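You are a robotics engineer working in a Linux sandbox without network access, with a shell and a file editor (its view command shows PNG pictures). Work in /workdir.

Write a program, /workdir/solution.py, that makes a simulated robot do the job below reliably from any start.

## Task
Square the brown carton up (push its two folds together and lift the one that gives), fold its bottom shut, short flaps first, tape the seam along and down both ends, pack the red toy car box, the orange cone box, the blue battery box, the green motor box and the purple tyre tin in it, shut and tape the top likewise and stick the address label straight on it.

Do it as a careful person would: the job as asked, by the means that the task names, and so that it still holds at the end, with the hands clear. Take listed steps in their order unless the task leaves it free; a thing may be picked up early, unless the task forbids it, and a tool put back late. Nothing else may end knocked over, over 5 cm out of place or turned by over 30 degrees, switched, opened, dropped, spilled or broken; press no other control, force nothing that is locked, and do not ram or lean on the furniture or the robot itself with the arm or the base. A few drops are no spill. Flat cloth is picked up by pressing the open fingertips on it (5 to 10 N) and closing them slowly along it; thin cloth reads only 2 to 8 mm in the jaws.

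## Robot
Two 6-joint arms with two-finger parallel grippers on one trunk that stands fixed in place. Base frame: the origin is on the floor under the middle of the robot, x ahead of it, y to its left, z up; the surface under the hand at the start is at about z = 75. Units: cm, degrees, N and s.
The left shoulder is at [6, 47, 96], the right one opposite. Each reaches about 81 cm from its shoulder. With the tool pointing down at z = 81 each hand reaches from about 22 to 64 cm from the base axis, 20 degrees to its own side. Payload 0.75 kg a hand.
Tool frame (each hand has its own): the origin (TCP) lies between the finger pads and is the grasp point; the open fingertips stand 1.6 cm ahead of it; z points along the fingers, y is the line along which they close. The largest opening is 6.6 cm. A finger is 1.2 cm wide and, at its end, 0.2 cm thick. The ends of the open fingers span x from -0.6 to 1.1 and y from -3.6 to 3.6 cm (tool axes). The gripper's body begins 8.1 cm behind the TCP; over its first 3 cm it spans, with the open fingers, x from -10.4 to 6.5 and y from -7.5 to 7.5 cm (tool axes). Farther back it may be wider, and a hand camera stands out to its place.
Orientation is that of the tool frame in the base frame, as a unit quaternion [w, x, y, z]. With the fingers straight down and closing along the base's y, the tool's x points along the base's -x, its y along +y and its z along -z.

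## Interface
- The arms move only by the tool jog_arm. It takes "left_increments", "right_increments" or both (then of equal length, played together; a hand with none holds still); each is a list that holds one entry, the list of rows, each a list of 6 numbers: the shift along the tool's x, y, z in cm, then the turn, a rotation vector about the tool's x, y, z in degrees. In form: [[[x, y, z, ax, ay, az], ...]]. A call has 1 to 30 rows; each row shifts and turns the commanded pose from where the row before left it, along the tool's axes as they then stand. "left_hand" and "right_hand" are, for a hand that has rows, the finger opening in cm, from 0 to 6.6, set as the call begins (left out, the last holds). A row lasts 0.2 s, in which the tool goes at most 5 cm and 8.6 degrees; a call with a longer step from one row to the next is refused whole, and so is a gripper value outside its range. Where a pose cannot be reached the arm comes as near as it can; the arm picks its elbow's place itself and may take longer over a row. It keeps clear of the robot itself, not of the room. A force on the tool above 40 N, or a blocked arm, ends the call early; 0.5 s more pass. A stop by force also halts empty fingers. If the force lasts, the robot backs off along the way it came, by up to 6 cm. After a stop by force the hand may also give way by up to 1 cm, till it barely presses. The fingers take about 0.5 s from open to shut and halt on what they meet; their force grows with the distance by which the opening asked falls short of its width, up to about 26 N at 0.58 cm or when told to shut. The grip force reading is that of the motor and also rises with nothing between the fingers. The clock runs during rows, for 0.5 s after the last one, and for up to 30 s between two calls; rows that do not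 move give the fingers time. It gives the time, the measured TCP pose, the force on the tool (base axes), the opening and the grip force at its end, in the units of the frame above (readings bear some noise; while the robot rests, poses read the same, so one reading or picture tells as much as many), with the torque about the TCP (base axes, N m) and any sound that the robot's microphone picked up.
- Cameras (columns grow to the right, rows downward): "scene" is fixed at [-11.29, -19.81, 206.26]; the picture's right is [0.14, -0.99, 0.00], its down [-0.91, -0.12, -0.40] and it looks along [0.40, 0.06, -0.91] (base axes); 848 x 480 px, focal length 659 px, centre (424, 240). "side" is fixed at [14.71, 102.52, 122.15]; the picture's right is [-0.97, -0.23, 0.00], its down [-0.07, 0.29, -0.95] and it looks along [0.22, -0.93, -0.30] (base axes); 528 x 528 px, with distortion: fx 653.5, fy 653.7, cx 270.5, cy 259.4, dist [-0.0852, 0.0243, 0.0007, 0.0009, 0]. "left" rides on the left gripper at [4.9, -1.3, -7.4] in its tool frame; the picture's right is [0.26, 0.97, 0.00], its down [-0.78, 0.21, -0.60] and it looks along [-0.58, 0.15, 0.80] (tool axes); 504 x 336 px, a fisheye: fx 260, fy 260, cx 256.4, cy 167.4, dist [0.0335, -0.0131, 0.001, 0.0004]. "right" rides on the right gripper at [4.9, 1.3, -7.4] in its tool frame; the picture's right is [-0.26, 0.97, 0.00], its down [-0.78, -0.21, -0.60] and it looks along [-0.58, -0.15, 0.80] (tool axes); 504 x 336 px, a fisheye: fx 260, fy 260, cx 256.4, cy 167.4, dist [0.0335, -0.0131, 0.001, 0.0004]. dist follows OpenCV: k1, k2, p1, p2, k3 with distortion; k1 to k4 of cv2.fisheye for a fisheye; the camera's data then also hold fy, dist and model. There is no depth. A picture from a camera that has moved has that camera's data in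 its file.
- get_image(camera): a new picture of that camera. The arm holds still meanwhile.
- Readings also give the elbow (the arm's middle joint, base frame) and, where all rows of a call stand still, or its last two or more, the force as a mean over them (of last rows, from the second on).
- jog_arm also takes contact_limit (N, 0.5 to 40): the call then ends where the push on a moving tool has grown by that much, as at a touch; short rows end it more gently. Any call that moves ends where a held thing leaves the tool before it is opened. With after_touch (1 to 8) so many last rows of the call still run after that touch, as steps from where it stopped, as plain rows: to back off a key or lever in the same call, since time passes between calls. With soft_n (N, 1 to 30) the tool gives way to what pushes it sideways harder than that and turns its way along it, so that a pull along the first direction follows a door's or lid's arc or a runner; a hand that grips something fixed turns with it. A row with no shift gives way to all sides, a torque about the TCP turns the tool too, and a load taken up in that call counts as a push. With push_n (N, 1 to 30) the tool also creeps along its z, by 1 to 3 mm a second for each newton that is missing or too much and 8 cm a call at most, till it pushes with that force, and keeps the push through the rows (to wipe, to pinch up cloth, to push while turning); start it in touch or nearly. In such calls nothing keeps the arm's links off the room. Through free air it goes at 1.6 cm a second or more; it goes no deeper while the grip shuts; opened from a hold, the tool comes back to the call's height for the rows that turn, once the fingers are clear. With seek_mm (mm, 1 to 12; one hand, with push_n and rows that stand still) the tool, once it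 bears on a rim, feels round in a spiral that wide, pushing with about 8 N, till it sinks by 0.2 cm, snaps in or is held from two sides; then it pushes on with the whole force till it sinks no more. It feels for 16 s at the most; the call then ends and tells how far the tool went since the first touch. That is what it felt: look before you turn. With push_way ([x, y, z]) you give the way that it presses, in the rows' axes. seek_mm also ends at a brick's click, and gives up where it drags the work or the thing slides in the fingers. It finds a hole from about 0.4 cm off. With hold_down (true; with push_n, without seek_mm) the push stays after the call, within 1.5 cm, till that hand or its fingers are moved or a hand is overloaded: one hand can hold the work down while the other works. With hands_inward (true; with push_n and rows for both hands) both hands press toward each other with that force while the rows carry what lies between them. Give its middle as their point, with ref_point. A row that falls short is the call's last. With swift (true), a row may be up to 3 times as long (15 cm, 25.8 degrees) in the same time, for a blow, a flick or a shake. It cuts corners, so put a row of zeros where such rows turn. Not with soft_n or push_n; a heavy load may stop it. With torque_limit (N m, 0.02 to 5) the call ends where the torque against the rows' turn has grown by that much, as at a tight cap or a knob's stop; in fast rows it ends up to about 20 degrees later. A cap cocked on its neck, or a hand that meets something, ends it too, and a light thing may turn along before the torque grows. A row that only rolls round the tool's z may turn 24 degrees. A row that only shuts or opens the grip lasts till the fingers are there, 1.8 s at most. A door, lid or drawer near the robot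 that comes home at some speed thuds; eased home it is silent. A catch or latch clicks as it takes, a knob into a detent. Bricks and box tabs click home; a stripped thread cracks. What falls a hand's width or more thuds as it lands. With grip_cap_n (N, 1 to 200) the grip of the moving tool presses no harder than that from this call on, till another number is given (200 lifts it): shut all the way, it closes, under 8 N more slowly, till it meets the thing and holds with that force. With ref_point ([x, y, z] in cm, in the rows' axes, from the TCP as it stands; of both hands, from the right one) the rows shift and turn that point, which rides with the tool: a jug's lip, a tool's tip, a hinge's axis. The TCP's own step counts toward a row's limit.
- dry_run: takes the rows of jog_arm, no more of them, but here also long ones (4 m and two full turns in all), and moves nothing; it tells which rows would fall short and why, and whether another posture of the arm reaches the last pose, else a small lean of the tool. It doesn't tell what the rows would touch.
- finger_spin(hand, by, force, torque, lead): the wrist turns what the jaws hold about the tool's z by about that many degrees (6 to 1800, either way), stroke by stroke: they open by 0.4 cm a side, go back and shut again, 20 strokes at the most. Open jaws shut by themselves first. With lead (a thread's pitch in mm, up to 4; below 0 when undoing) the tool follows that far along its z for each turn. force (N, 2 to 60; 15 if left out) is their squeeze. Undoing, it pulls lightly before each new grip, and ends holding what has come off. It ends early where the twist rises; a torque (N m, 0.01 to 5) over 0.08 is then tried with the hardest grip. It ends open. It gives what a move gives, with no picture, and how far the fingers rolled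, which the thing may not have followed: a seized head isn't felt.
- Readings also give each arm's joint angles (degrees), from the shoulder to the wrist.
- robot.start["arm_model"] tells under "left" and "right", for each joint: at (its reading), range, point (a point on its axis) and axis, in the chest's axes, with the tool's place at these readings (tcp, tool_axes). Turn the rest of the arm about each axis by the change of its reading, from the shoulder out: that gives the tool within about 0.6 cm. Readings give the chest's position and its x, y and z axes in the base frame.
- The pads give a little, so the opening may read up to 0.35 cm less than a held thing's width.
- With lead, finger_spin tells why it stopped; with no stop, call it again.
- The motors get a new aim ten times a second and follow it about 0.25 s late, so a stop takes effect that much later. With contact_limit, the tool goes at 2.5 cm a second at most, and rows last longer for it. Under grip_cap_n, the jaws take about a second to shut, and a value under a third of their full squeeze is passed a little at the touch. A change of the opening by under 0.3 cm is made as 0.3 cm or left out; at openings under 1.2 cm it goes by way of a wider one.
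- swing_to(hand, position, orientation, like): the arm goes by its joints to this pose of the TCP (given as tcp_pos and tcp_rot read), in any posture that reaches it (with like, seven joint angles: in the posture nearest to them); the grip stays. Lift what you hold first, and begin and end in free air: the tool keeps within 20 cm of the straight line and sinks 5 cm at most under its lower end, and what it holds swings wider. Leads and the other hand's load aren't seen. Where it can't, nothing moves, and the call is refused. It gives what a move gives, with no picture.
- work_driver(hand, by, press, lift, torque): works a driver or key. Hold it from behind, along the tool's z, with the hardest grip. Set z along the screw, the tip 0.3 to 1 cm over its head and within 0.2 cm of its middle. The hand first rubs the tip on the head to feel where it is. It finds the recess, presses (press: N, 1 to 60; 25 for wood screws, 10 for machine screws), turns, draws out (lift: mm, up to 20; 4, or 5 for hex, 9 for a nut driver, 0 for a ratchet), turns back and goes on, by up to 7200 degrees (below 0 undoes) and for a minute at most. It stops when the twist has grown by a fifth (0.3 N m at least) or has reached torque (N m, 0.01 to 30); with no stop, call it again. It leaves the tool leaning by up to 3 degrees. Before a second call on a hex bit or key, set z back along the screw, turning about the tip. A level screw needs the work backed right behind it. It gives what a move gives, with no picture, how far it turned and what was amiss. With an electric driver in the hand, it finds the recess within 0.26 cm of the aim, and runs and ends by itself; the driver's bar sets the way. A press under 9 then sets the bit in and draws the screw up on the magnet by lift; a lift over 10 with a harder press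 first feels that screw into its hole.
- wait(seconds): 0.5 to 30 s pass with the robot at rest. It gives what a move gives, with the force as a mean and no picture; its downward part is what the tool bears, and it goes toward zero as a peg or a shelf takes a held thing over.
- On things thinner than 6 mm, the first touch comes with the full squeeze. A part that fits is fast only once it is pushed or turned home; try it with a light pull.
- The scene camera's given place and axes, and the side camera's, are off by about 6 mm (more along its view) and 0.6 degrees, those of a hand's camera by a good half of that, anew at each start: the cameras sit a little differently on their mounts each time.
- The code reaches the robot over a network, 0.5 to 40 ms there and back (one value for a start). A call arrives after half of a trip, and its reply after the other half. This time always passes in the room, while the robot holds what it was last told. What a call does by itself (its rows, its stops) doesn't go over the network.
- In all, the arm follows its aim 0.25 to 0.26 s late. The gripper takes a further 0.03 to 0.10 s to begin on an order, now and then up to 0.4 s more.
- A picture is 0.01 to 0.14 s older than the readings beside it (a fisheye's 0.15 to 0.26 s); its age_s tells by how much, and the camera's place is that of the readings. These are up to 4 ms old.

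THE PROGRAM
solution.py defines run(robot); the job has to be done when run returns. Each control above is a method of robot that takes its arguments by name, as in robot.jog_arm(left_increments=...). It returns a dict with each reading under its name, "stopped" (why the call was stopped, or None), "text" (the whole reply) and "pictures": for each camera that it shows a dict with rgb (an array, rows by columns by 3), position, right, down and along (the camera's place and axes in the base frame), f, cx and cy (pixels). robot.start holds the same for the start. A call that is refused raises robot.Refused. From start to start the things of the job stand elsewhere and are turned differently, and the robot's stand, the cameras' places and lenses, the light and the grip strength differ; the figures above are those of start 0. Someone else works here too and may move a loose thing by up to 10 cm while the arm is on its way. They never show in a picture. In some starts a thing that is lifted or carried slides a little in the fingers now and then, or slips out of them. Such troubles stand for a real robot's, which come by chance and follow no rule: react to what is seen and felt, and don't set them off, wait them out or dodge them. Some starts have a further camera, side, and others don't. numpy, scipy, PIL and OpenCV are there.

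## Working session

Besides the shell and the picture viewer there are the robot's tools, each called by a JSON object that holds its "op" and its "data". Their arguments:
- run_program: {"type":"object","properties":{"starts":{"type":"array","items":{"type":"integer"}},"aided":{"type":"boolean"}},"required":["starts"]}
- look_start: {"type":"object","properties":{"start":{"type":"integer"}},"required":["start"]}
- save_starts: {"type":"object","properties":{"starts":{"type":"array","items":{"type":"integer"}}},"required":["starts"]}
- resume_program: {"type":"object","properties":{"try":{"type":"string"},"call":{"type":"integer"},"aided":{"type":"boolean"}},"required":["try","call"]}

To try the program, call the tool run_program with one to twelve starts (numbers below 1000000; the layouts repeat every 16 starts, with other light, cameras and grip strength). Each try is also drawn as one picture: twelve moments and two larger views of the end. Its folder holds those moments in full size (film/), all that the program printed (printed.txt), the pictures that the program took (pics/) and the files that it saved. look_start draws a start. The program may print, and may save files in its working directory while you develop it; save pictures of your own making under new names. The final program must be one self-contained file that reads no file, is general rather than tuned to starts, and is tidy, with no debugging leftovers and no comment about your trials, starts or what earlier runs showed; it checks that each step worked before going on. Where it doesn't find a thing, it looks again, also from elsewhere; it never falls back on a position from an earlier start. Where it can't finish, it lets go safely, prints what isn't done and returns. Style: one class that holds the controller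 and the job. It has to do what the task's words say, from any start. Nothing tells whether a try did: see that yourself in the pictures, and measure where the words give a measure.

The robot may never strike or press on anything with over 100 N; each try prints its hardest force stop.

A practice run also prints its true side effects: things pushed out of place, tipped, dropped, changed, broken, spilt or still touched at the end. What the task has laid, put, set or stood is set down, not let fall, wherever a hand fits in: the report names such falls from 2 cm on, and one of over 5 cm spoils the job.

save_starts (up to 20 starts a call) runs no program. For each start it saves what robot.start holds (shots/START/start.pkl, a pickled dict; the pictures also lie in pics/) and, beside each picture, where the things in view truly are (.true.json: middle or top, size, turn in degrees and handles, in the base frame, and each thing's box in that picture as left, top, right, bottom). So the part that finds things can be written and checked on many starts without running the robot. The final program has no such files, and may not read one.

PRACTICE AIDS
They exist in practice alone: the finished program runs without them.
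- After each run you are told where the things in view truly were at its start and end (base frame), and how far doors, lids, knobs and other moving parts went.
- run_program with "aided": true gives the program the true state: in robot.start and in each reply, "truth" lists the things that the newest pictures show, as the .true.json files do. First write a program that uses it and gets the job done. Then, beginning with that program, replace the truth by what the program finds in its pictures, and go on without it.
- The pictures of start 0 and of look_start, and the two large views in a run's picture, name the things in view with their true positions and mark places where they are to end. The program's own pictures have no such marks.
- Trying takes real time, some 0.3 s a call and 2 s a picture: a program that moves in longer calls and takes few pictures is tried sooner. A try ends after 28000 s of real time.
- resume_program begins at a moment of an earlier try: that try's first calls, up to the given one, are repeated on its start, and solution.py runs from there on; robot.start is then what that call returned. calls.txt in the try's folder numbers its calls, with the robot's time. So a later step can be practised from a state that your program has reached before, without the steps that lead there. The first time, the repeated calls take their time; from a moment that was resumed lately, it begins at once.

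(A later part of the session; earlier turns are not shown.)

```bash
cd /workdir; cat p/20_move.py; cat p/90_run.py p/95_dev.py
```

```text
class Packer:
    """Controls the robot and does the job."""

    def __init__(self, robot):
        self.robot, self.last = robot, robot.start
        self.offset = {hand: np.zeros(6) for hand in SIDE}       # true joint angles less their readings
        self.camera_error = {name: np.zeros(6) for name in ('scene', *SIDE)}
        self.way = {hand: np.zeros(6) for hand in SIDE}          # the way in which each joint last went
        self.aim, self.sent, self.mount = {}, {}, {}
        self.load = {hand: np.zeros((0, 3)) for hand in SIDE}    # points on what a hand holds, in its axes
        self.weight = {hand: [] for hand in SIDE}                # where and with what force it bears that
        self.contact = dict.fromkeys(SIDE, TIP)                  # where it exerts forces
        self.held = {}                                           # what a hand holds, and how to put it down
        self.place = {'platform': np.zeros(3)}
        self.looks, self.gun_home, self.gun_astray = dict(LOOKS), None, False
        self.attitude = self.upper = self.lower = self.former = self.no_amber = None
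        self.gains = {name: np.ones(3) for name in self.camera_error}
        for hand in SIDE:
            point, axes = self.aim[hand] = self.pose(hand)
            seen = robot.start['pictures'][hand]
            self.mount[hand] = (axes.T @ (seen['position'] - point),
                                axes.T @ np.column_stack([seen['right'], seen['down'], seen['along']]))
            self.rebase(hand)

    # ------------------------------------------------------------ moving

    def reading(self, hand):
        return np.delete(np.array(self.last[hand + '_joint angles'], float), 2)

    def pose(self, hand):
        return forward(hand, self.reading(hand) + self.offset[hand])

    def tip(self, hand, across=0.0):
        """Where the fingertips' middle is, or a spot so far along the jaws' line."""
        point, axes = self.pose(hand)
        return point + axes @ (TIP + across * Y)

    def lag(self, hand):
        """How far the point with which the hand bears on things is from where it was sent."""
        (point, axes), aim = self.pose(hand), self.aim[hand]
        return point - aim[0] + (axes - aim[1]) @ self.contact[hand]

    def opening(self, hand):
        return self.last[hand + '_opening']

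    def rebase(self, hand):
        """Takes the hand to be free, so that the next move makes up for what it is off by."""
        q = self.reading(hand)
        self.sent[hand] = forward(hand, q + lead(hand, q, self.way[hand], self.weight[hand]))

    def plan(self, hand, poses):
        """For each pose the ways in which the joints then strive, and the command that gets the hand there."""
        def joints(pose, force):
            q, forces = inverse(hand, pose) - self.offset[hand], [*self.weight[hand], (self.contact[hand], force)]
            return q, forces, q + lead(hand, q, 0, forces)

        steps, way = [], self.way[hand]
        before = joints(self.aim[hand], blend(self.aim[hand], self.aim[hand], 0)[2])[2]
        for pose in poses:
            require(leeway(hand, pose, self.offset[hand]) >= 1, f'the {hand} hand cannot reach {np.round(pose[0])}')
            q, forces, urge = joints(pose, pose[2])
            require(np.abs(urge - before).max() <= 90, f'the {hand} wrist would have to flip at {np.round(pose[0])}')
            way, before = np.clip(way + (urge - before) / 0.1, -1, 1), urge
            steps.append((pose, way, forward(hand, q + lead(hand, q, way, forces))))
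        return steps

    def go(self, left=None, right=None, step=3.0, angle=7.0, touching=(), **options):
        """Moves the hands together along straight lines through their poses; tells whether nothing stopped them.

        Hands that push, or are touching something, keep their command, and so go on pressing.
        """
        routes = {hand: route if isinstance(route, list) else [route]
                  for hand, route in (('left', left), ('right', right)) if route is not None}
        tracks = {hand: [self.aim[hand]] for hand in routes}
        for index in range(max(map(len, routes.values()))):
            legs = {hand: (tracks[hand][-1], route[min(index, len(route) - 1)]) for hand, route in routes.items()}
            count = 1 + int(max(max(np.linalg.norm(b[0] - a[0]) / step, np.linalg.norm(spin_of(a[1].T @ b[1])) / angle,
                                    np.linalg.norm(blend(a, b, 1)[2] - blend(a, b, 0)[2]) / 3)
                                for a, b in legs.values()) - 1e-6)
            for hand, (a, b) in legs.items():
                tracks[hand] += [blend(a, b, (i + 1) / count) for i in range(count)]
        plans = {hand: self.plan(hand, track[1:]) for hand, track in tracks.items()}
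        rows = {hand: [] for hand in plans}
        for steps in zip(*plans.values()):
            legs = {hand: (self.sent[hand], command) for hand, (_, _, command) in zip(plans, steps)}
            count = 1 + int(max(max(np.linalg.norm(b[0] - a[0]) / 4.9, np.linalg.norm(spin_of(a[1].T @ b[1])) / 8.5)
                                for a, b in legs.values()))
            if len(next(iter(rows.values()))) + count > 30 and not self.send(rows, options):
                return False
            for hand, state in zip(plans, steps):
                poses = [blend(*legs[hand], i / count) for i in range(count + 1)]
                rows[hand] += [np.r_[a[1].T @ (b[0] - a[0]), spin_of(a[1].T @ b[1])].tolist() for a, b in zip(poses, poses[1:])]
                self.aim[hand], self.way[hand], self.sent[hand] = state
        if not self.send(rows, options):
            return False
        for hand in plans:
            if hand not in touching and not self.aim[hand][2].any():
                self.rebase(hand)
        return True

    def send(self, rows, options):
        """Plays the rows and empties them."""
        self.last = self.robot.jog_arm(**{hand + '_increments': [list(rows[hand])] for hand in rows}, **options)
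        stopped = self.last['stopped'] or any(np.linalg.norm(self.lag(hand)) > 9 for hand in rows)
        for hand in rows:
            rows[hand].clear()
            if stopped:
                self.aim[hand] = self.pose(hand)
                self.rebase(hand)
        return not stopped

    def move(self, left=None, right=None, **options):
        """Like go, for moves that nothing should stop."""
        require(self.go(left, right, **options), f'an arm was stopped on its way ({self.last["stopped"]})')

    def grip(self, hand, opening, rows=4, **options):
        self.move(**{hand: [self.aim[hand]] * rows, hand + '_hand': opening}, **options)

    def touch(self, hand, pose, way=-Z, most=3.0, needed=True, firm=0.5):
        """Feels from a pose along a way till the hand is held back; tells how far from the pose that is."""
        for depth in np.arange(0.6, most, 0.4):
            self.move(**{hand: shifted(pose, depth * way)}, step=0.5, touching=[hand])
            behind, force = -self.lag(hand) @ way, -way @ self.last[hand + '_force']
            if behind > firm or behind > 0.15 and force > 20:
                return depth - behind
        require(not needed, f'the {hand} hand feels nothing at {np.round(pose[0])}')
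        return most

    def gaps(self, points, ignored=()):
        """For each solid around, how far each point lies outside it in x, y and z."""
        for name in self.place.keys() - set(ignored):
            middle, axes = spot(self.place[name])
            local = (points - middle) @ axes
            for solid in BULK.get(name) or [np.vstack(self.looks[name][1])]:
                yield np.maximum(solid.min(0) - (0, 0, 99) - local, local - solid.max(0))

    def room(self, points, *ignored):
        """The least distance from the points to the things around; negative where they are inside one."""
        return min((np.linalg.norm(np.maximum(gap, 0), axis=1) + np.minimum(gap.max(1), 0)).min()
                   for gap in self.gaps(points, ignored))

    def deficit(self, hand, pose):
        """How much higher the hand and its load would have to be to pass clear over everything."""
        points = np.vstack([hand_points(pose), self.load[hand] @ pose[1].T + pose[0]])
        return 2 + max(np.max(-gap[gap[:, :2].max(1) < 1.5, 2], initial=TABLE - points[:, 2].min())
                       for gap in self.gaps(points))

    def route(self, hand, goal):
        """Poses that take the hand to the goal by its joints, raised where something is in the way."""
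        require(leeway(hand, goal) >= 0, f'the {hand} hand cannot reach {np.round(goal[0])}')
        start = self.aim[hand]
        ends = [shifted(pose, max(0, self.deficit(hand, pose)) * Z) for pose in (start, goal)]
        a, b = [inverse(hand, high if leeway(hand, high) > 0 else low) for high, low in zip(ends, (start, goal))]
        fine = [forward(hand, q) for q in np.linspace(a, b, 40)]
        cost = np.cumsum([0] + [max(np.linalg.norm(v[0] - u[0]) / 4.0, np.linalg.norm(spin_of(u[1].T @ v[1])) / 7.0,
                                    np.abs(b - a).max() / 39 / 10.0) for u, v in zip(fine, fine[1:])])
        share = np.interp(np.linspace(0, cost[-1], int(cost[-1]) + 2), cost, np.linspace(0, 1, 40))
        poses = [forward(hand, a + (b - a) * t) for t in share]
        need = np.maximum([self.deficit(hand, pose) for pose in poses], 0)
        index = np.arange(len(need))
        lift = np.maximum((need - 1.5 * np.abs(index - index[:, None])).max(1), 0)
        return [shifted(pose, up * Z) for pose, up in zip(poses, lift)] + [goal]

    def travel(self, left=None, right=None, **options):
        """Takes hands through free air to poses that can be come down on."""
        goals = {'left': left, 'right': right}
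        self.move(**{hand: self.route(hand, goal) for hand, goal in goals.items() if goal is not None},
                  step=4.5, angle=8.0, **options)

    def park(self, *hands):
        """Draws the hands, or both, back over the robot's own platform, out of the scene camera's view."""
        self.travel(**{hand: (vec(8, 29 * SIDE[hand], 104), pointing(-90 * SIDE[hand], 80)) for hand in hands or SIDE})

    # ------------------------------------------------------------ taking pictures

    def look(self, name):
        """A new picture, with the camera's true place."""
        if name in SIDE:
            self.last = self.robot.wait(seconds=0.5)
        seen = dict(self.robot.get_image(camera=name)['pictures'][name], name=name)
        seen['told'] = np.array(seen['position'], float), np.column_stack([seen['right'], seen['down'], seen['along']])
        seen['tint'] = tint(seen['rgb'], self.gains[name])
        seen['readings'] = {hand: self.reading(hand) for hand in SIDE}
        seen = self.placed(seen, self.offset, self.camera_error)
        parts = []
        for hand in SIDE:
            pose, joints, _ = links(hand, self.reading(hand) + self.offset[hand])
            if name == hand:
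                parts += hand_parts(pose, self.opening(hand))[:2]
            elif name == 'scene':
                ball = drum(4, -3, 3)
                parts += hand_parts(pose, self.opening(hand)) + [np.vstack([joints[i] + ball, joints[i + 1] + ball]) for i in (1, 2)]
        return {**seen, 'clear': unhidden(seen, parts)}

    def placed(self, seen, offset, camera_error):
        """The picture with the place that its camera has, given these errors of the joints and the cameras."""
        name, (point, axes) = seen['name'], seen['told']
        if name in SIDE:
            tool, tool_axes = forward(name, seen['readings'][name] + offset[name])
            point, axes = tool + tool_axes @ self.mount[name][0], tool_axes @ self.mount[name][1]
        return nudged({**seen, 'position': point, 'axes': axes}, camera_error[name])

    def viewpoint(self, hand, target, axes, distance):
        """The pose with these axes in which the hand's camera sees the target beyond the fingers."""
        return target - axes @ (distance * unit([-0.4, 0.1 * SIDE[hand], 0.91]) + self.mount[hand][0]), axes

    def vantage(self, hand, target, toward, distance):
        """A free pose in which the hand's camera sees the target from as near to a direction as can be."""
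        poses = [self.viewpoint(hand, target, pointing(azimuth, dip, roll), distance)
                 for azimuth in range(-180, 180, 15) for dip in (30, 45, 60, 75) for roll in range(-135, 136, 45)]
        for pose in sorted(poses, key=lambda pose: -(pose[0] + pose[1] @ self.mount[hand][0]) @ toward):
            if leeway(hand, pose) > 15 and self.deficit(hand, pose) <= 0:
                return pose
        raise RuntimeError(f'the {hand} hand cannot look at {np.round(target)}')


    # ------------------------------------------------------------ the job

    def steps(self):
        return [('finding the things', self.get_bearings), ('squaring the carton up', self.open_up),
                ('standing it up', self.stand_up), ('folding its bottom shut', self.fold_shut), ('taping its bottom', self.seal),
                ('turning it over', self.turn_over),
                *[(f'packing the {name}', lambda name=name: self.pack(name)) for name in GOODS],
                ('folding its top shut', self.fold_top), ('taping its top', self.seal), ('sticking the label on', self.stick_label)]

    def open_up(self):
        if self.attitude is None:
            self.square_up()
            self.lock_square()
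        require(self.find_carton() > 72, 'its walls do not stand square')

    def fold_top(self):
        self.find_carton()
        self.fold_shut()

    def withdraw(self):
        """Puts down what the hands still hold, notes where they lost the rest, and draws them back."""
        self.last = self.robot.wait(seconds=1)
        for hand in SIDE:
            point, axes = self.aim[hand] = self.pose(hand)
            self.rebase(hand)
            if hand in self.held and self.opening(hand) < 1:
                self.place[self.held.pop(hand)[0]] = (point + axes @ np.vstack([TIP, self.load[hand]]).mean(0)) * (1, 1, 0)
                self.load[hand], self.weight[hand], self.contact[hand] = np.zeros((0, 3)), [], TIP
            if hand not in self.held:
                self.grip(hand, min(self.opening(hand) + 1.5, 6.6))
                away = point + (6 * Z if axes[2, 2] < -0.75 else 2 * Z - 4 * axes[:, 2]), axes
                if leeway(hand, away) > 6:
                    self.move(**{hand: away}, step=1.5)
        for hand in SIDE.keys() - self.held:
            self.park(hand)
        for _, put_down in list(self.held.values()):
            put_down()
        self.park()

    def recover(self):
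        """After a mishap: frees the hands, and looks at how things now are."""
        self.withdraw()
        if self.gun_astray:
            self.right_gun()
        if self.attitude is not None:
            self.find_carton()

    def attempt(self, what, step):
        """Does a step, beginning anew after each mishap; tells whether it got done."""
        for again in range(5):
            try:
                if again:
                    self.recover()
                step()
                return True
            except (RuntimeError, self.robot.Refused) as error:
                print(f'While {what}: {error}')
        return False


import pickle, glob, os, time
np.set_printoptions(precision=1, suppress=True, linewidth=200)


import builtins
def print(*a, **k):
    if 'MOCK' in globals(): return builtins.print(*a, **k)
    with open('log.txt', 'a') as f: builtins.print(*a, file=f)
    if not str(a[0]).startswith((' #', '==', '   ')) or 'LOUD' in globals(): builtins.print(*a)


class Counter:
    def __init__(s, robot): s.r = robot; s.n = 0; s.start = robot.start; s.Refused = getattr(robot, 'Refused', Exception); s.truth = {}
    def __getattr__(s, k):
        def f(**a):
            out = getattr(s.r, k)(**a); s.n += 1
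            if k == 'get_image': s.truth.update({t['name']: dict(t, n=s.n) for t in out.get('truth', [])})
            elif out.get('stopped') and 'contact_limit' not in a: print('   STOP', s.n, out['stopped'][:60])
            if out.get('sound'): print('   SOUND', s.n, out['sound'])
            return out
        return f


class Dev(Packer):
    def told(s, since=0):
        T = {n: t for n, t in s.robot.truth.items() if t['n'] > since}; c = T.get('brown carton')
        return (f"C{c['centre']} {c.get('yaw')} t{c.get('tilt')} " if c else '') + ' '.join(sorted(f"{n.split()[2][0]}{n.split()[3][0]}={t['now']:.0f}" for n, t in T.items() if n.startswith('brown') and 'now' in t and abs(t['now']) > 1 and n[13:] not in ('back wall',)))
    def label_truth(s):
        if 'MOCK' in globals() or not VERBOSE: return ''
        s.look('scene'); t = s.robot.truth.get('address label'); return f"{t['centre']} {t.get('yaw')} t{t.get('tilt')} {t.get('foot_top_z')}" if t else ''
    def gun_lies(s):
        t = s.robot.truth.get('red tape gun'); return f"G{t['centre']} {t.get('yaw')} t{t.get('tilt')} h{t.get('handles')}" if t else ''
    def gun_truth(s, n):
        t = s.robot.truth.get('red tape gun')
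        if 'tape gun' in s.place or not t or t['n'] <= n or 'handles' not in t: return ''
        p, R = s.pose('right'); c = vec(*t['handles'][0]); w = vec(*t['centre']) - c; a = unit(np.cross(w, R[:, 1])); h = turn(a, -11.3) @ unit(w); b = np.cross(a, h)
        P = c + 23.3 * h - 2.7 * b; m, K = s.body(); ht = R.T @ h
        return f"roller{(P - m) @ K - RIM * Z} lean {np.degrees(np.arcsin(h @ K[:, :2]))} swing {heading((-ht[0], ht[2])):.1f} off{R.T @ (P - p) - s.contact['right']}"
    def say(s, *a, cams=('scene',)):
        if 'MOCK' in globals() or not VERBOSE: return
        n = s.robot.n
        for c in cams: s.log.append(('say', a[0], {k: v for k, v in s.look(c).items() if k != 'tint'}, {h: s.pose(h) for h in SIDE}, s.gains, dict(s.robot.truth)))
        print(f' #{n}', *[np.round(v, 2) if isinstance(v, (float, np.ndarray)) else {k: round(float(w), 2) for k, w in v.items()} if isinstance(v, dict) else v for v in a], *[f"{h[0]}{s.lag(h)}" for h in SIDE], s.told(n), s.gun_truth(n))
    def keep(s, *a):
        if 'MOCK' not in globals(): s.log.append((*a, {}))
    def find(s, name, views, *a, **k):
        if 'MOCK' in globals(): return True
        before = s.place[name]; r = Packer.find(s, name, views, *a, **k)
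        if s.index and (name not in GOODS or len(a) or len(views) > 1 or apart(before, s.place[name]) > 1):
            s.log.append((name, s.place[name], s.looks[name], [{k: v for k, v in p.items() if k != 'tint'} for p in views], s.gains, dict(s.robot.truth)))
            print(f' #{s.robot.n} found' if r else f' #{s.robot.n} NOT FOUND', name, s.place[name], f'{apart(before, s.place[name]):.1f}', s.told(s.robot.n - 6) if name == 'carton' else '')
        return r


def saved_state(start):
    best = []
    for folder in sorted(glob.glob('/workdir/runs/*/calls.txt'))[-40:]:
        times = {int(l.split()[0]): float(l.split()[1]) for l in open(folder) if l[0].isdigit()}
        for path in glob.glob(folder[:-9] + 'state_*.pkl'):
            n = int(path.split('_')[-1][:-4])
            if abs(times.get(n, -9) - start['t']) < 0.3:
                st = pickle.load(open(path, 'rb'))
                best.append((abs(times[n] - start['t']) + sum(np.linalg.norm(forward(h, np.delete(start[h + '_joint angles'], 2) + st['offset'][h])[0] - st['aim'][h][0]) for h in SIDE), path, n))
    return min(best)[1:]


def run(robot):
    resumed = 'MOCK' not in globals() and ('arm_model' not in robot.start or robot.start.get('t', 1) > 0)
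    d = Dev.__new__(Dev) if resumed else Dev(Counter(robot)); d.log = []; first = 0
    if 'MOCK' in globals(): robot.prepare(d); first = 1
    elif resumed:
        d.robot = Counter(robot); path, n = globals().get('STATE') or saved_state(robot.start); print('from', path[14:]); state = pickle.load(open(path, 'rb')); d.former = None; d.gun_astray = False; d.no_amber = True; d.__dict__.update(state); d.robot.n = n; d.last = d.robot.wait(seconds=0.5)
        first = globals().get('STEP', state['index'] + 1)
        if 'PATCH' in globals(): PATCH(d)
    try:
        for d.index, (what, step) in list(enumerate(d.steps()))[first:globals().get('LAST')]:
            if 'MOCK' in globals(): robot.stage = f'{d.index} {what[-14:]}'; step(); continue
            if not d.attempt(what, step): print('FAIL', what, d.robot.n); break
            pickle.dump({k: v for k, v in d.__dict__.items() if k not in ('robot', 'log', 'last')}, open(f'state_{d.robot.n}.pkl', 'wb')); print(f'== {d.index} {what} #{d.robot.n} t={d.last["t"]:.0f}')
        else: 'MOCK' in globals() or print('ALL DONE')
    except RuntimeError as e: print('FAIL', what, d.robot.n, e)
    finally:
        if 'MOCK' not in globals(): pickle.dump(d.log, open('finds.pkl', 'wb'))
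```

```bash
cd /workdir; cat p/00_geo.py; cat p/mock.py p/mockpatch.py
```

```text
"""Squares a flat carton up, folds and tapes its bottom, packs it, shuts and tapes its top and labels it.

Lengths are in cm and angles in degrees. A pose is a pair of a position and a matrix whose columns are the axes.
"""
import cv2
import numpy as np
from scipy.optimize import least_squares, minimize
from scipy.spatial.transform import Rotation

X, Y, Z = np.eye(3)
SIDE = {'left': 1, 'right': -1}
TABLE = 75.0


def require(condition, complaint):
    if not condition:
        raise RuntimeError(complaint)


# ---------------------------------------------------------------- geometry

def vec(*values):
    return np.array(values, float)


def unit(v):
    return np.asarray(v, float) / np.linalg.norm(v)


def sin(angle):
    return np.sin(np.radians(angle))


def cos(angle):
    return np.cos(np.radians(angle))


def spin(vector):
    """The rotation that a rotation vector stands for."""
    return Rotation.from_rotvec(vector, degrees=True).as_matrix()


def turn(axis, angle):
    return spin(unit(axis) * angle)


def spin_of(axes):
    return Rotation.from_matrix(axes).as_rotvec(degrees=True)


def heading(v):
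    return np.degrees(np.arctan2(v[1], v[0]))


def wrapped(angle):
    return (angle + 180) % 360 - 180


def frame(z, y):
    """Axes with this z, and with y as near to the given one as can be."""
    z = unit(z)
    x = unit(np.cross(y, z))
    return np.column_stack([x, np.cross(z, x), z])


def pointing(azimuth, dip, roll=0):
    """Tool axes that point along an azimuth and dip under the level; at roll 0 the hand's camera is underneath."""
    return turn(Z, azimuth) @ frame([cos(dip), 0, -sin(dip)], Y) @ turn(Z, roll)


DOWN = pointing(0, 90)
WEDGE = pointing(0, 78, 90)


def tip_at(point, axes, across=0.0):
    """The pose that puts the fingertips' middle, or a spot so far along the jaws' line, at the point."""
    return point - axes @ (TIP + across * Y), axes


def shifted(pose, by):
    return pose[0] + by, pose[1]


def pushing(pose, force):
    """The pose together with the force that the hand is to exert there."""
    return pose[0], pose[1], np.asarray(force, float)


def blend(a, b, t):
    force = sum(share * pose[2] for share, pose in ((1 - t, a), (t, b)) if len(pose) > 2) + np.zeros(3)
    return a[0] + (b[0] - a[0]) * t, a[1] @ spin(spin_of(a[1].T @ b[1]) * t), force


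def block(low, high, pitch=1.5):
    """Points on the faces of a box."""
    lines = [np.linspace(a, b, int(np.ceil((b - a) / pitch)) + 1) for a, b in zip(low, high)]
    points = np.stack(np.meshgrid(*lines), -1).reshape(-1, 3)
    return points[(np.isclose(points, low) | np.isclose(points, high)).any(1)]


# ---------------------------------------------------------------- the arms

LIMITS = vec((-175, -104, 8, -175, 4, -175), (175, 70, 178, 175, 126, 175))
FRICTION = vec(0.14, 0.60, 0.43, 0.14, 0.22, 0.18)      # lag of each joint behind its command
FRICTION_PER_LOAD = vec(0, 0.06, 0, 0.1, 0, 0)
SAG_PER_LOAD = vec(0, 0.2, 0.11, 0.48, 0.25, 0)
GIVE = vec(0.3, 0.3, 0.2, 0.8, 0.6, 3.3)                # how far each joint gives way to a torque of 1 N m
TIP = vec(0.25, 0, 1.6)                                 # the middle of the fingertips, in the tool's axes
BODY = [block((-3.3, -7.5, -10), (3.3, 7.5, -7.8)), block((3.5, -2.9, -9), (6.4, 2.9, -6.8)),
        block((-10.8, -2.2, -14), (-6, 2.2, -10)), block((-3, -3, -23), (3, 3, -10))]


def hand_parts(pose, opening):
    """Points on each of the fingers, the gripper's rail, its camera, its motor and the wrist."""
    fingers = [[(0.25 + x * (0.85 + 0.3 * back), y * (opening / 2 + outer * (0.2 + 0.42 * back)), 1.6 - back)
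                for back in range(9) for x in (-1, 0, 1) for outer in (0, 1)] for y in (-1, 1)]
    return [part @ pose[1].T + pose[0] for part in fingers + BODY]


def hand_points(pose, opening=6.6):
    return np.vstack(hand_parts(pose, opening))


def shoulder(hand):
    return vec(6, 47 * SIDE[hand], 96)


def links(hand, q):
    """The tool's pose at these joint angles, and each joint's point and axis."""
    sign, base = -SIDE[hand], shoulder(hand)
    out = vec(cos(sign * q[0]), sin(sign * q[0]), 0)
    across = vec(-out[1], out[0], 0)
    elbow = base + 30.59 * (out * sin(q[1] + 11.2) + Z * cos(q[1] + 11.2))
    fore = out * sin(q[1] + q[2]) + Z * cos(q[1] + q[2])
    wrist = elbow + 30 * fore
    bend = turn(fore, sign * q[3]) @ across
    z = turn(bend, q[4]) @ fore
    pose = wrist + 20 * z, frame(z, turn(z, sign * q[5]) @ bend)
    return (pose, np.array([base, base, elbow, wrist, wrist, wrist]),
            np.array([sign * Z, across, across, sign * fore, bend, sign * z]))


def forward(hand, q):
    return links(hand, q)[0]


def inverse(hand, pose):
    """The joint angles that give this pose, or None where it is too far off."""
    (point, axes), sign = pose[:2], -SIDE[hand]
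    z, y = axes[:, 2], axes[:, 1]
    reach = point - 20 * z - shoulder(hand)
    span = np.linalg.norm(reach)
    if not 5 < span < 60.5:
        return None
    out = unit(reach * (1, 1, 0))
    across = vec(-out[1], out[0], 0)
    upper = np.degrees(np.arctan2(reach @ out, reach[2]) - np.arccos((30.59 ** 2 + span ** 2 - 900) / (61.18 * span)))
    fore = (reach - 30.59 * (out * sin(upper) + Z * cos(upper))) / 30
    under = np.cross(across, fore)
    roll = heading((z @ under, z @ across))
    bend = across * cos(roll) - under * sin(roll)
    return vec(sign * heading(out), upper - 11.2, heading((fore[2], fore @ out)) % 360 - upper + 11.2, sign * roll,
               np.degrees(np.arccos(np.clip(z @ fore, -1, 1))), sign * heading((bend @ y, np.cross(bend, y) @ z)))


def leeway(hand, pose, offset=0):
    """How far the nearest joint is from its limit at this pose; negative where the pose is out of reach."""
    q = inverse(hand, pose)
    return -99.0 if q is None else np.min((q - offset - LIMITS) * ((1,), (-1,)))


def easiest(hand, poses):
    """The first of the poses that is well within the joints' limits, or else the one that is most so."""
    return max(poses, key=lambda pose: min(leeway(hand, pose), 15))


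def lead(hand, q, way, forces=()):
    """What the joints' commands must be ahead by, against friction and weight and to exert forces at points of the tool."""
    (point, axes), points, pins = links(hand, q)

    def torques(where, force):
        return (np.cross(where - points, force / 100) * pins).sum(1)

    load = sum(torques(middle, -9.81 * mass * Z) * (np.arange(6) < count)
               for middle, mass, count in (((points[1] + points[2]) / 2, 0.9, 2), ((points[2] + points[3]) / 2, 0.8, 3),
                                           (point - 10 * axes[:, 2], 0.9, 6)))
    return ((FRICTION + FRICTION_PER_LOAD * np.abs(load)) * way - SAG_PER_LOAD * load
            + GIVE * sum(torques(point + axes @ where, force) for where, force in forces))


# ---------------------------------------------------------------- cameras

def pixel(camera, points):
    """Where points fall in a camera's picture."""
    local = (np.asarray(points, float) - camera['position']) @ camera['axes']
    k = camera.get('dist')
    if camera.get('model') == 'fisheye':
        radius = np.hypot(local[..., 0], local[..., 1]) + 1e-9
        angle = np.arctan2(radius, local[..., 2])
        bent = angle * (1 + k[0] * angle ** 2 + k[1] * angle ** 4 + k[2] * angle ** 6 + k[3] * angle ** 8)
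        flat = local[..., :2] * (np.where(angle < 1.4, bent, 9) / radius)[..., None]
    else:
        flat = local[..., :2] / np.maximum(local[..., 2:], 1)
        if k is not None:
            square = (flat ** 2).sum(-1, keepdims=True)
            flat = flat * (1 + k[0] * square + k[1] * square ** 2)
    return flat * (camera['f'], camera.get('fy', camera['f'])) + (camera['cx'], camera['cy'])


def nudged(camera, error):
    """The camera moved by three lengths and turned by three angles, along and about its own axes."""
    return {**camera, 'position': camera['position'] + camera['axes'] @ error[:3],
            'axes': camera['axes'] @ spin(error[3:])}


def grid(middle, axes, half, scale):
    """Points on a rectangle, scale to a cm: columns run along the first axis, rows along the second."""
    a, b = np.meshgrid(*[np.arange(-round(h * scale), round(h * scale) + 1) / scale for h in half])
    return middle + a[..., None] * axes[:, 0] + b[..., None] * axes[:, 1]


def sample(camera, points, image=None):
    """The picture's colours, or those of an image like it, at a grid of points."""
    at = pixel(camera, points).astype('float32')
    return cv2.remap(camera['rgb'] if image is None else image, at[..., 0], at[..., 1], cv2.INTER_LINEAR)
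"""mock.py [-v] [starts]: ideal kinematics, no world; per stage: least joint leeway, arm gap, room to things"""
import pickle, sys, os, collections
from scipy.spatial import cKDTree
import numpy as np
class Robot:
    def __init__(s, start, g):
        s.g = g; s.Refused = OSError; s.st = start; s.start = pickle.load(open(f'/workdir/shots/{start % 16}/start.pkl', 'rb')); s.t = 0; s.stage = ''
        s.q = {h: np.delete(g['vec'](*s.start[h + '_joint angles']), 2) for h in g['SIDE']}
        s.c = {h: g['forward'](h, s.q[h] + g['lead'](h, s.q[h], 0)) for h in s.q}; s.o = {h: 6.6 for h in s.q}; s.w = {h: 0 for h in s.q}
        s.worst = collections.defaultdict(lambda: dict(lim=(99,), arms=(99,), room=(99,), speed=(99,)))
    def prepare(s, d):
        s.d = d; d.place.update(pickle.load(open('/workdir/s/places.pkl', 'rb'))[s.st % 16]); s.stage = 'park'; d.park()
    def read(s):
        r = dict(t=s.t, stopped=None, text='')
        for h in s.q: r.update({h + '_force': [0, 0, 0], h + '_torque': [0, 0, 0], h + '_opening': s.o[h], h + '_finger_force': 0, h + '_joint angles': np.insert(s.q[h], 2, 0)})
        return r
    def note(s, k, v, *a):
        if v < s.worst[s.stage][k][0]: s.worst[s.stage][k] = (round(float(v), 1), *a)
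    def pts(s, h):
        pose, J, _ = s.g['links'](h, s.q[h]); return np.vstack([s.g['hand_points'](pose, s.o[h]), s.d.load[h] @ pose[1].T + pose[0]]), np.vstack([np.linspace(J[1], J[2], 12), np.linspace(J[2], J[3], 12)])
    def jog_arm(s, **k):
        g = s.g; n = max(len(k.get(h + '_increments', [[]])[0]) for h in s.q); assert 1 <= n <= 30
        for h in s.q: s.o[h] = k.get(h + '_hand', s.o[h])
        ln = next(f.f_lineno for f in iter(lambda f=[sys._getframe()]: f.__setitem__(0, f[0].f_back) or f[0], None) if f.f_code.co_name not in ('f', 'send', 'go', 'move', 'travel', 'grip', 'touch', 'put', 'park', 'stand_back', '_touch', '<lambda>'))
        for i in range(n if 'contact_limit' not in k else (n + 1) // 2):
            for h in s.q:
                if h + '_increments' not in k: continue
                r = np.array(k[h + '_increments'][0][i]); assert np.linalg.norm(r[:3]) <= 5 and np.linalg.norm(r[3:]) <= 8.6
                p, R = s.c[h]; s.c[h] = (p + R @ r[:3], R @ g['spin'](r[3:])); q = g['inverse'](h, s.c[h])
                if q is None: s.note('lim', -99, h[0], ln); continue
                q0 = s.q[h]; s.w[h] = np.clip(s.w[h] + (q - g['lead'](h, q, s.w[h]) - s.q[h]) / .1, -1, 1); s.q[h] = q - g['lead'](h, q, s.w[h])
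                qq = q.copy(); qq[4] = abs(q[4]); m = np.minimum(qq - g['LIMITS'][0], g['LIMITS'][1] - qq); s.note('lim', m.min(), h[0], int(m.argmin()), ln); s.note('speed', -np.abs(s.q[h] - q0).max(), h[0], ln)
                if i % 2 == 0 or i == n - 1:
                    P, A = s.pts(h); P = P[np.linalg.norm(P - s.c[h][0], axis=1) > 5.5]
                    ign = ['carton'] + getattr(s.d, 'handled', []); v = min(s.d.room(P, *ign), P[:, 2].min() - 75, s.d.room(A[6:], *ign) - 3)
                    if v < s.worst[s.stage]['room'][0]: s.note('room', v, h[0], ln, min([(P[:, 2].min() - 75, 'top')] + [(min(s.d.room(P, *(set(s.d.place) - {n})), s.d.room(A[6:], *(set(s.d.place) - {n})) - 3), n[:4]) for n in s.d.place if n not in ign])[1])
            if i % 2 == 0 or i == n - 1:
                a, b = [s.pts(h) for h in s.q]
                s.note('arms', min(cKDTree(a[0]).query(b[0])[0].min(), cKDTree(a[0]).query(b[1])[0].min() - 3.5, cKDTree(b[0]).query(a[1])[0].min() - 3.5), ln)
        s.t += .2 * n + .5; r = s.read(); r['stopped'] = 'touch' if 'contact_limit' in k else None; return r
    def swing_to(s, hand, position, orientation, like):
        g = s.g; s.q[hand] = np.delete(like, 2); s.c[hand] = (np.array(position), g['Rotation'].from_quat(np.roll(orientation, -1)).as_matrix()); return s.read()
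    def get_image(s, camera): return dict(pictures={camera: dict(s.start['pictures'][camera], rgb=np.zeros((8, 8, 3)))})
    def wait(s, seconds): s.t += seconds; return s.read()
def one(st):
    g = {'MOCK': 1}; exec(compile(open('/workdir/solution.py').read(), 'solution', 'exec'), g); exec(open('/workdir/p/mockpatch.py').read(), g)
    g['print'] = lambda *a, **k: print(st, *a, flush=True); r = Robot(st, g); g['run'](r); return dict(r.worst), r.t
if __name__ == '__main__':
    from multiprocessing import Pool
    os.chdir('/tmp'); sts = list(map(int, sys.argv[1:] or range(16))); R = Pool(2).map(one, sts)
    for stage in list(dict.fromkeys(k for w, _ in R for k in w))[-int(os.environ.get('N', 0)):]:
        print(f'{stage:14s}', *[f"{k}={min((w[stage][k], st) for (w, _), st in zip(R, sts) if stage in w)}".replace("'", '').replace(' ', '') for k in ('lim', 'arms', 'room', 'speed')])
    print('time', round(max(t for _, t in R)))
import sys
def _touch(s, hand, pose, way=-Z, most=3, needed=True, firm=.5):
    s.move(**{hand: pose if firm == .5 else shifted(pose, (most - 1.4) * way)}); return 0 if needed is False or most < 4 else 1.5
Packer.touch = _touch
_mr = Packer.make_room
def _make_room(s):
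    def find(name, *a, **k):
        b = sys._getframe(1).f_locals.get('best')
        if name == 'carton' and b is not None: s.place[name] = b
    s.seek = find; _mr(s); del s.seek
Packer.make_room = _make_room
_lag = Packer.lag
def _lag2(s, hand):
    n = sys._getframe(1).f_code.co_name
    if n == 'tip_forward': return vec(0, .6 * SIDE[hand], 0) * (sys._getframe(1).f_locals['gap'] < -.5)
    return vec(0, -1, 0) if n == 'raise_fold' else vec(0, 0, 0) if n in ('roll', 'crease') else _lag(s, hand)
Packer.lag = _lag2
_tip = Packer.tip
def _tip2(s, hand, across=0.0):
    p = _tip(s, hand, across)
    return p - 2 * Y if sys._getframe(1).f_code.co_name == 'span' and hand == 'right' and p[2] > 80 else p
Packer.tip = _tip2
Packer.find_carton = lambda s: (s.stand_back(), 90)[1]
Packer.confirm = lambda s, n: 0
Packer.shows_tape = lambda s, *a: True
fit = lambda views, colour, model, guess, steps: (guess, 1, 1)
_pick = Packer.pick
def _pick2(s, name, *a):
    s.handled = list(GOODS) + ['tray']; return _pick(s, name, *a)
Packer.pick = _pick2
def _opening(s, hand):
    n = sys._getframe(1).f_code.co_name
    return .25 if n == 'carry' else 3.5 if n in ('holds', 'put') else 2.2 if n == 'take_gun' else s.last[hand + '_opening']
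Packer.opening = _opening
def _on(s):
    s.park(); s.n_on = getattr(s, 'n_on', 0) + 1; return None if s.n_on == 1 else vec(*s.at(0, 2.5, 0)[:2], s.place['carton'][2])
Packer.label_on_carton = _on
```

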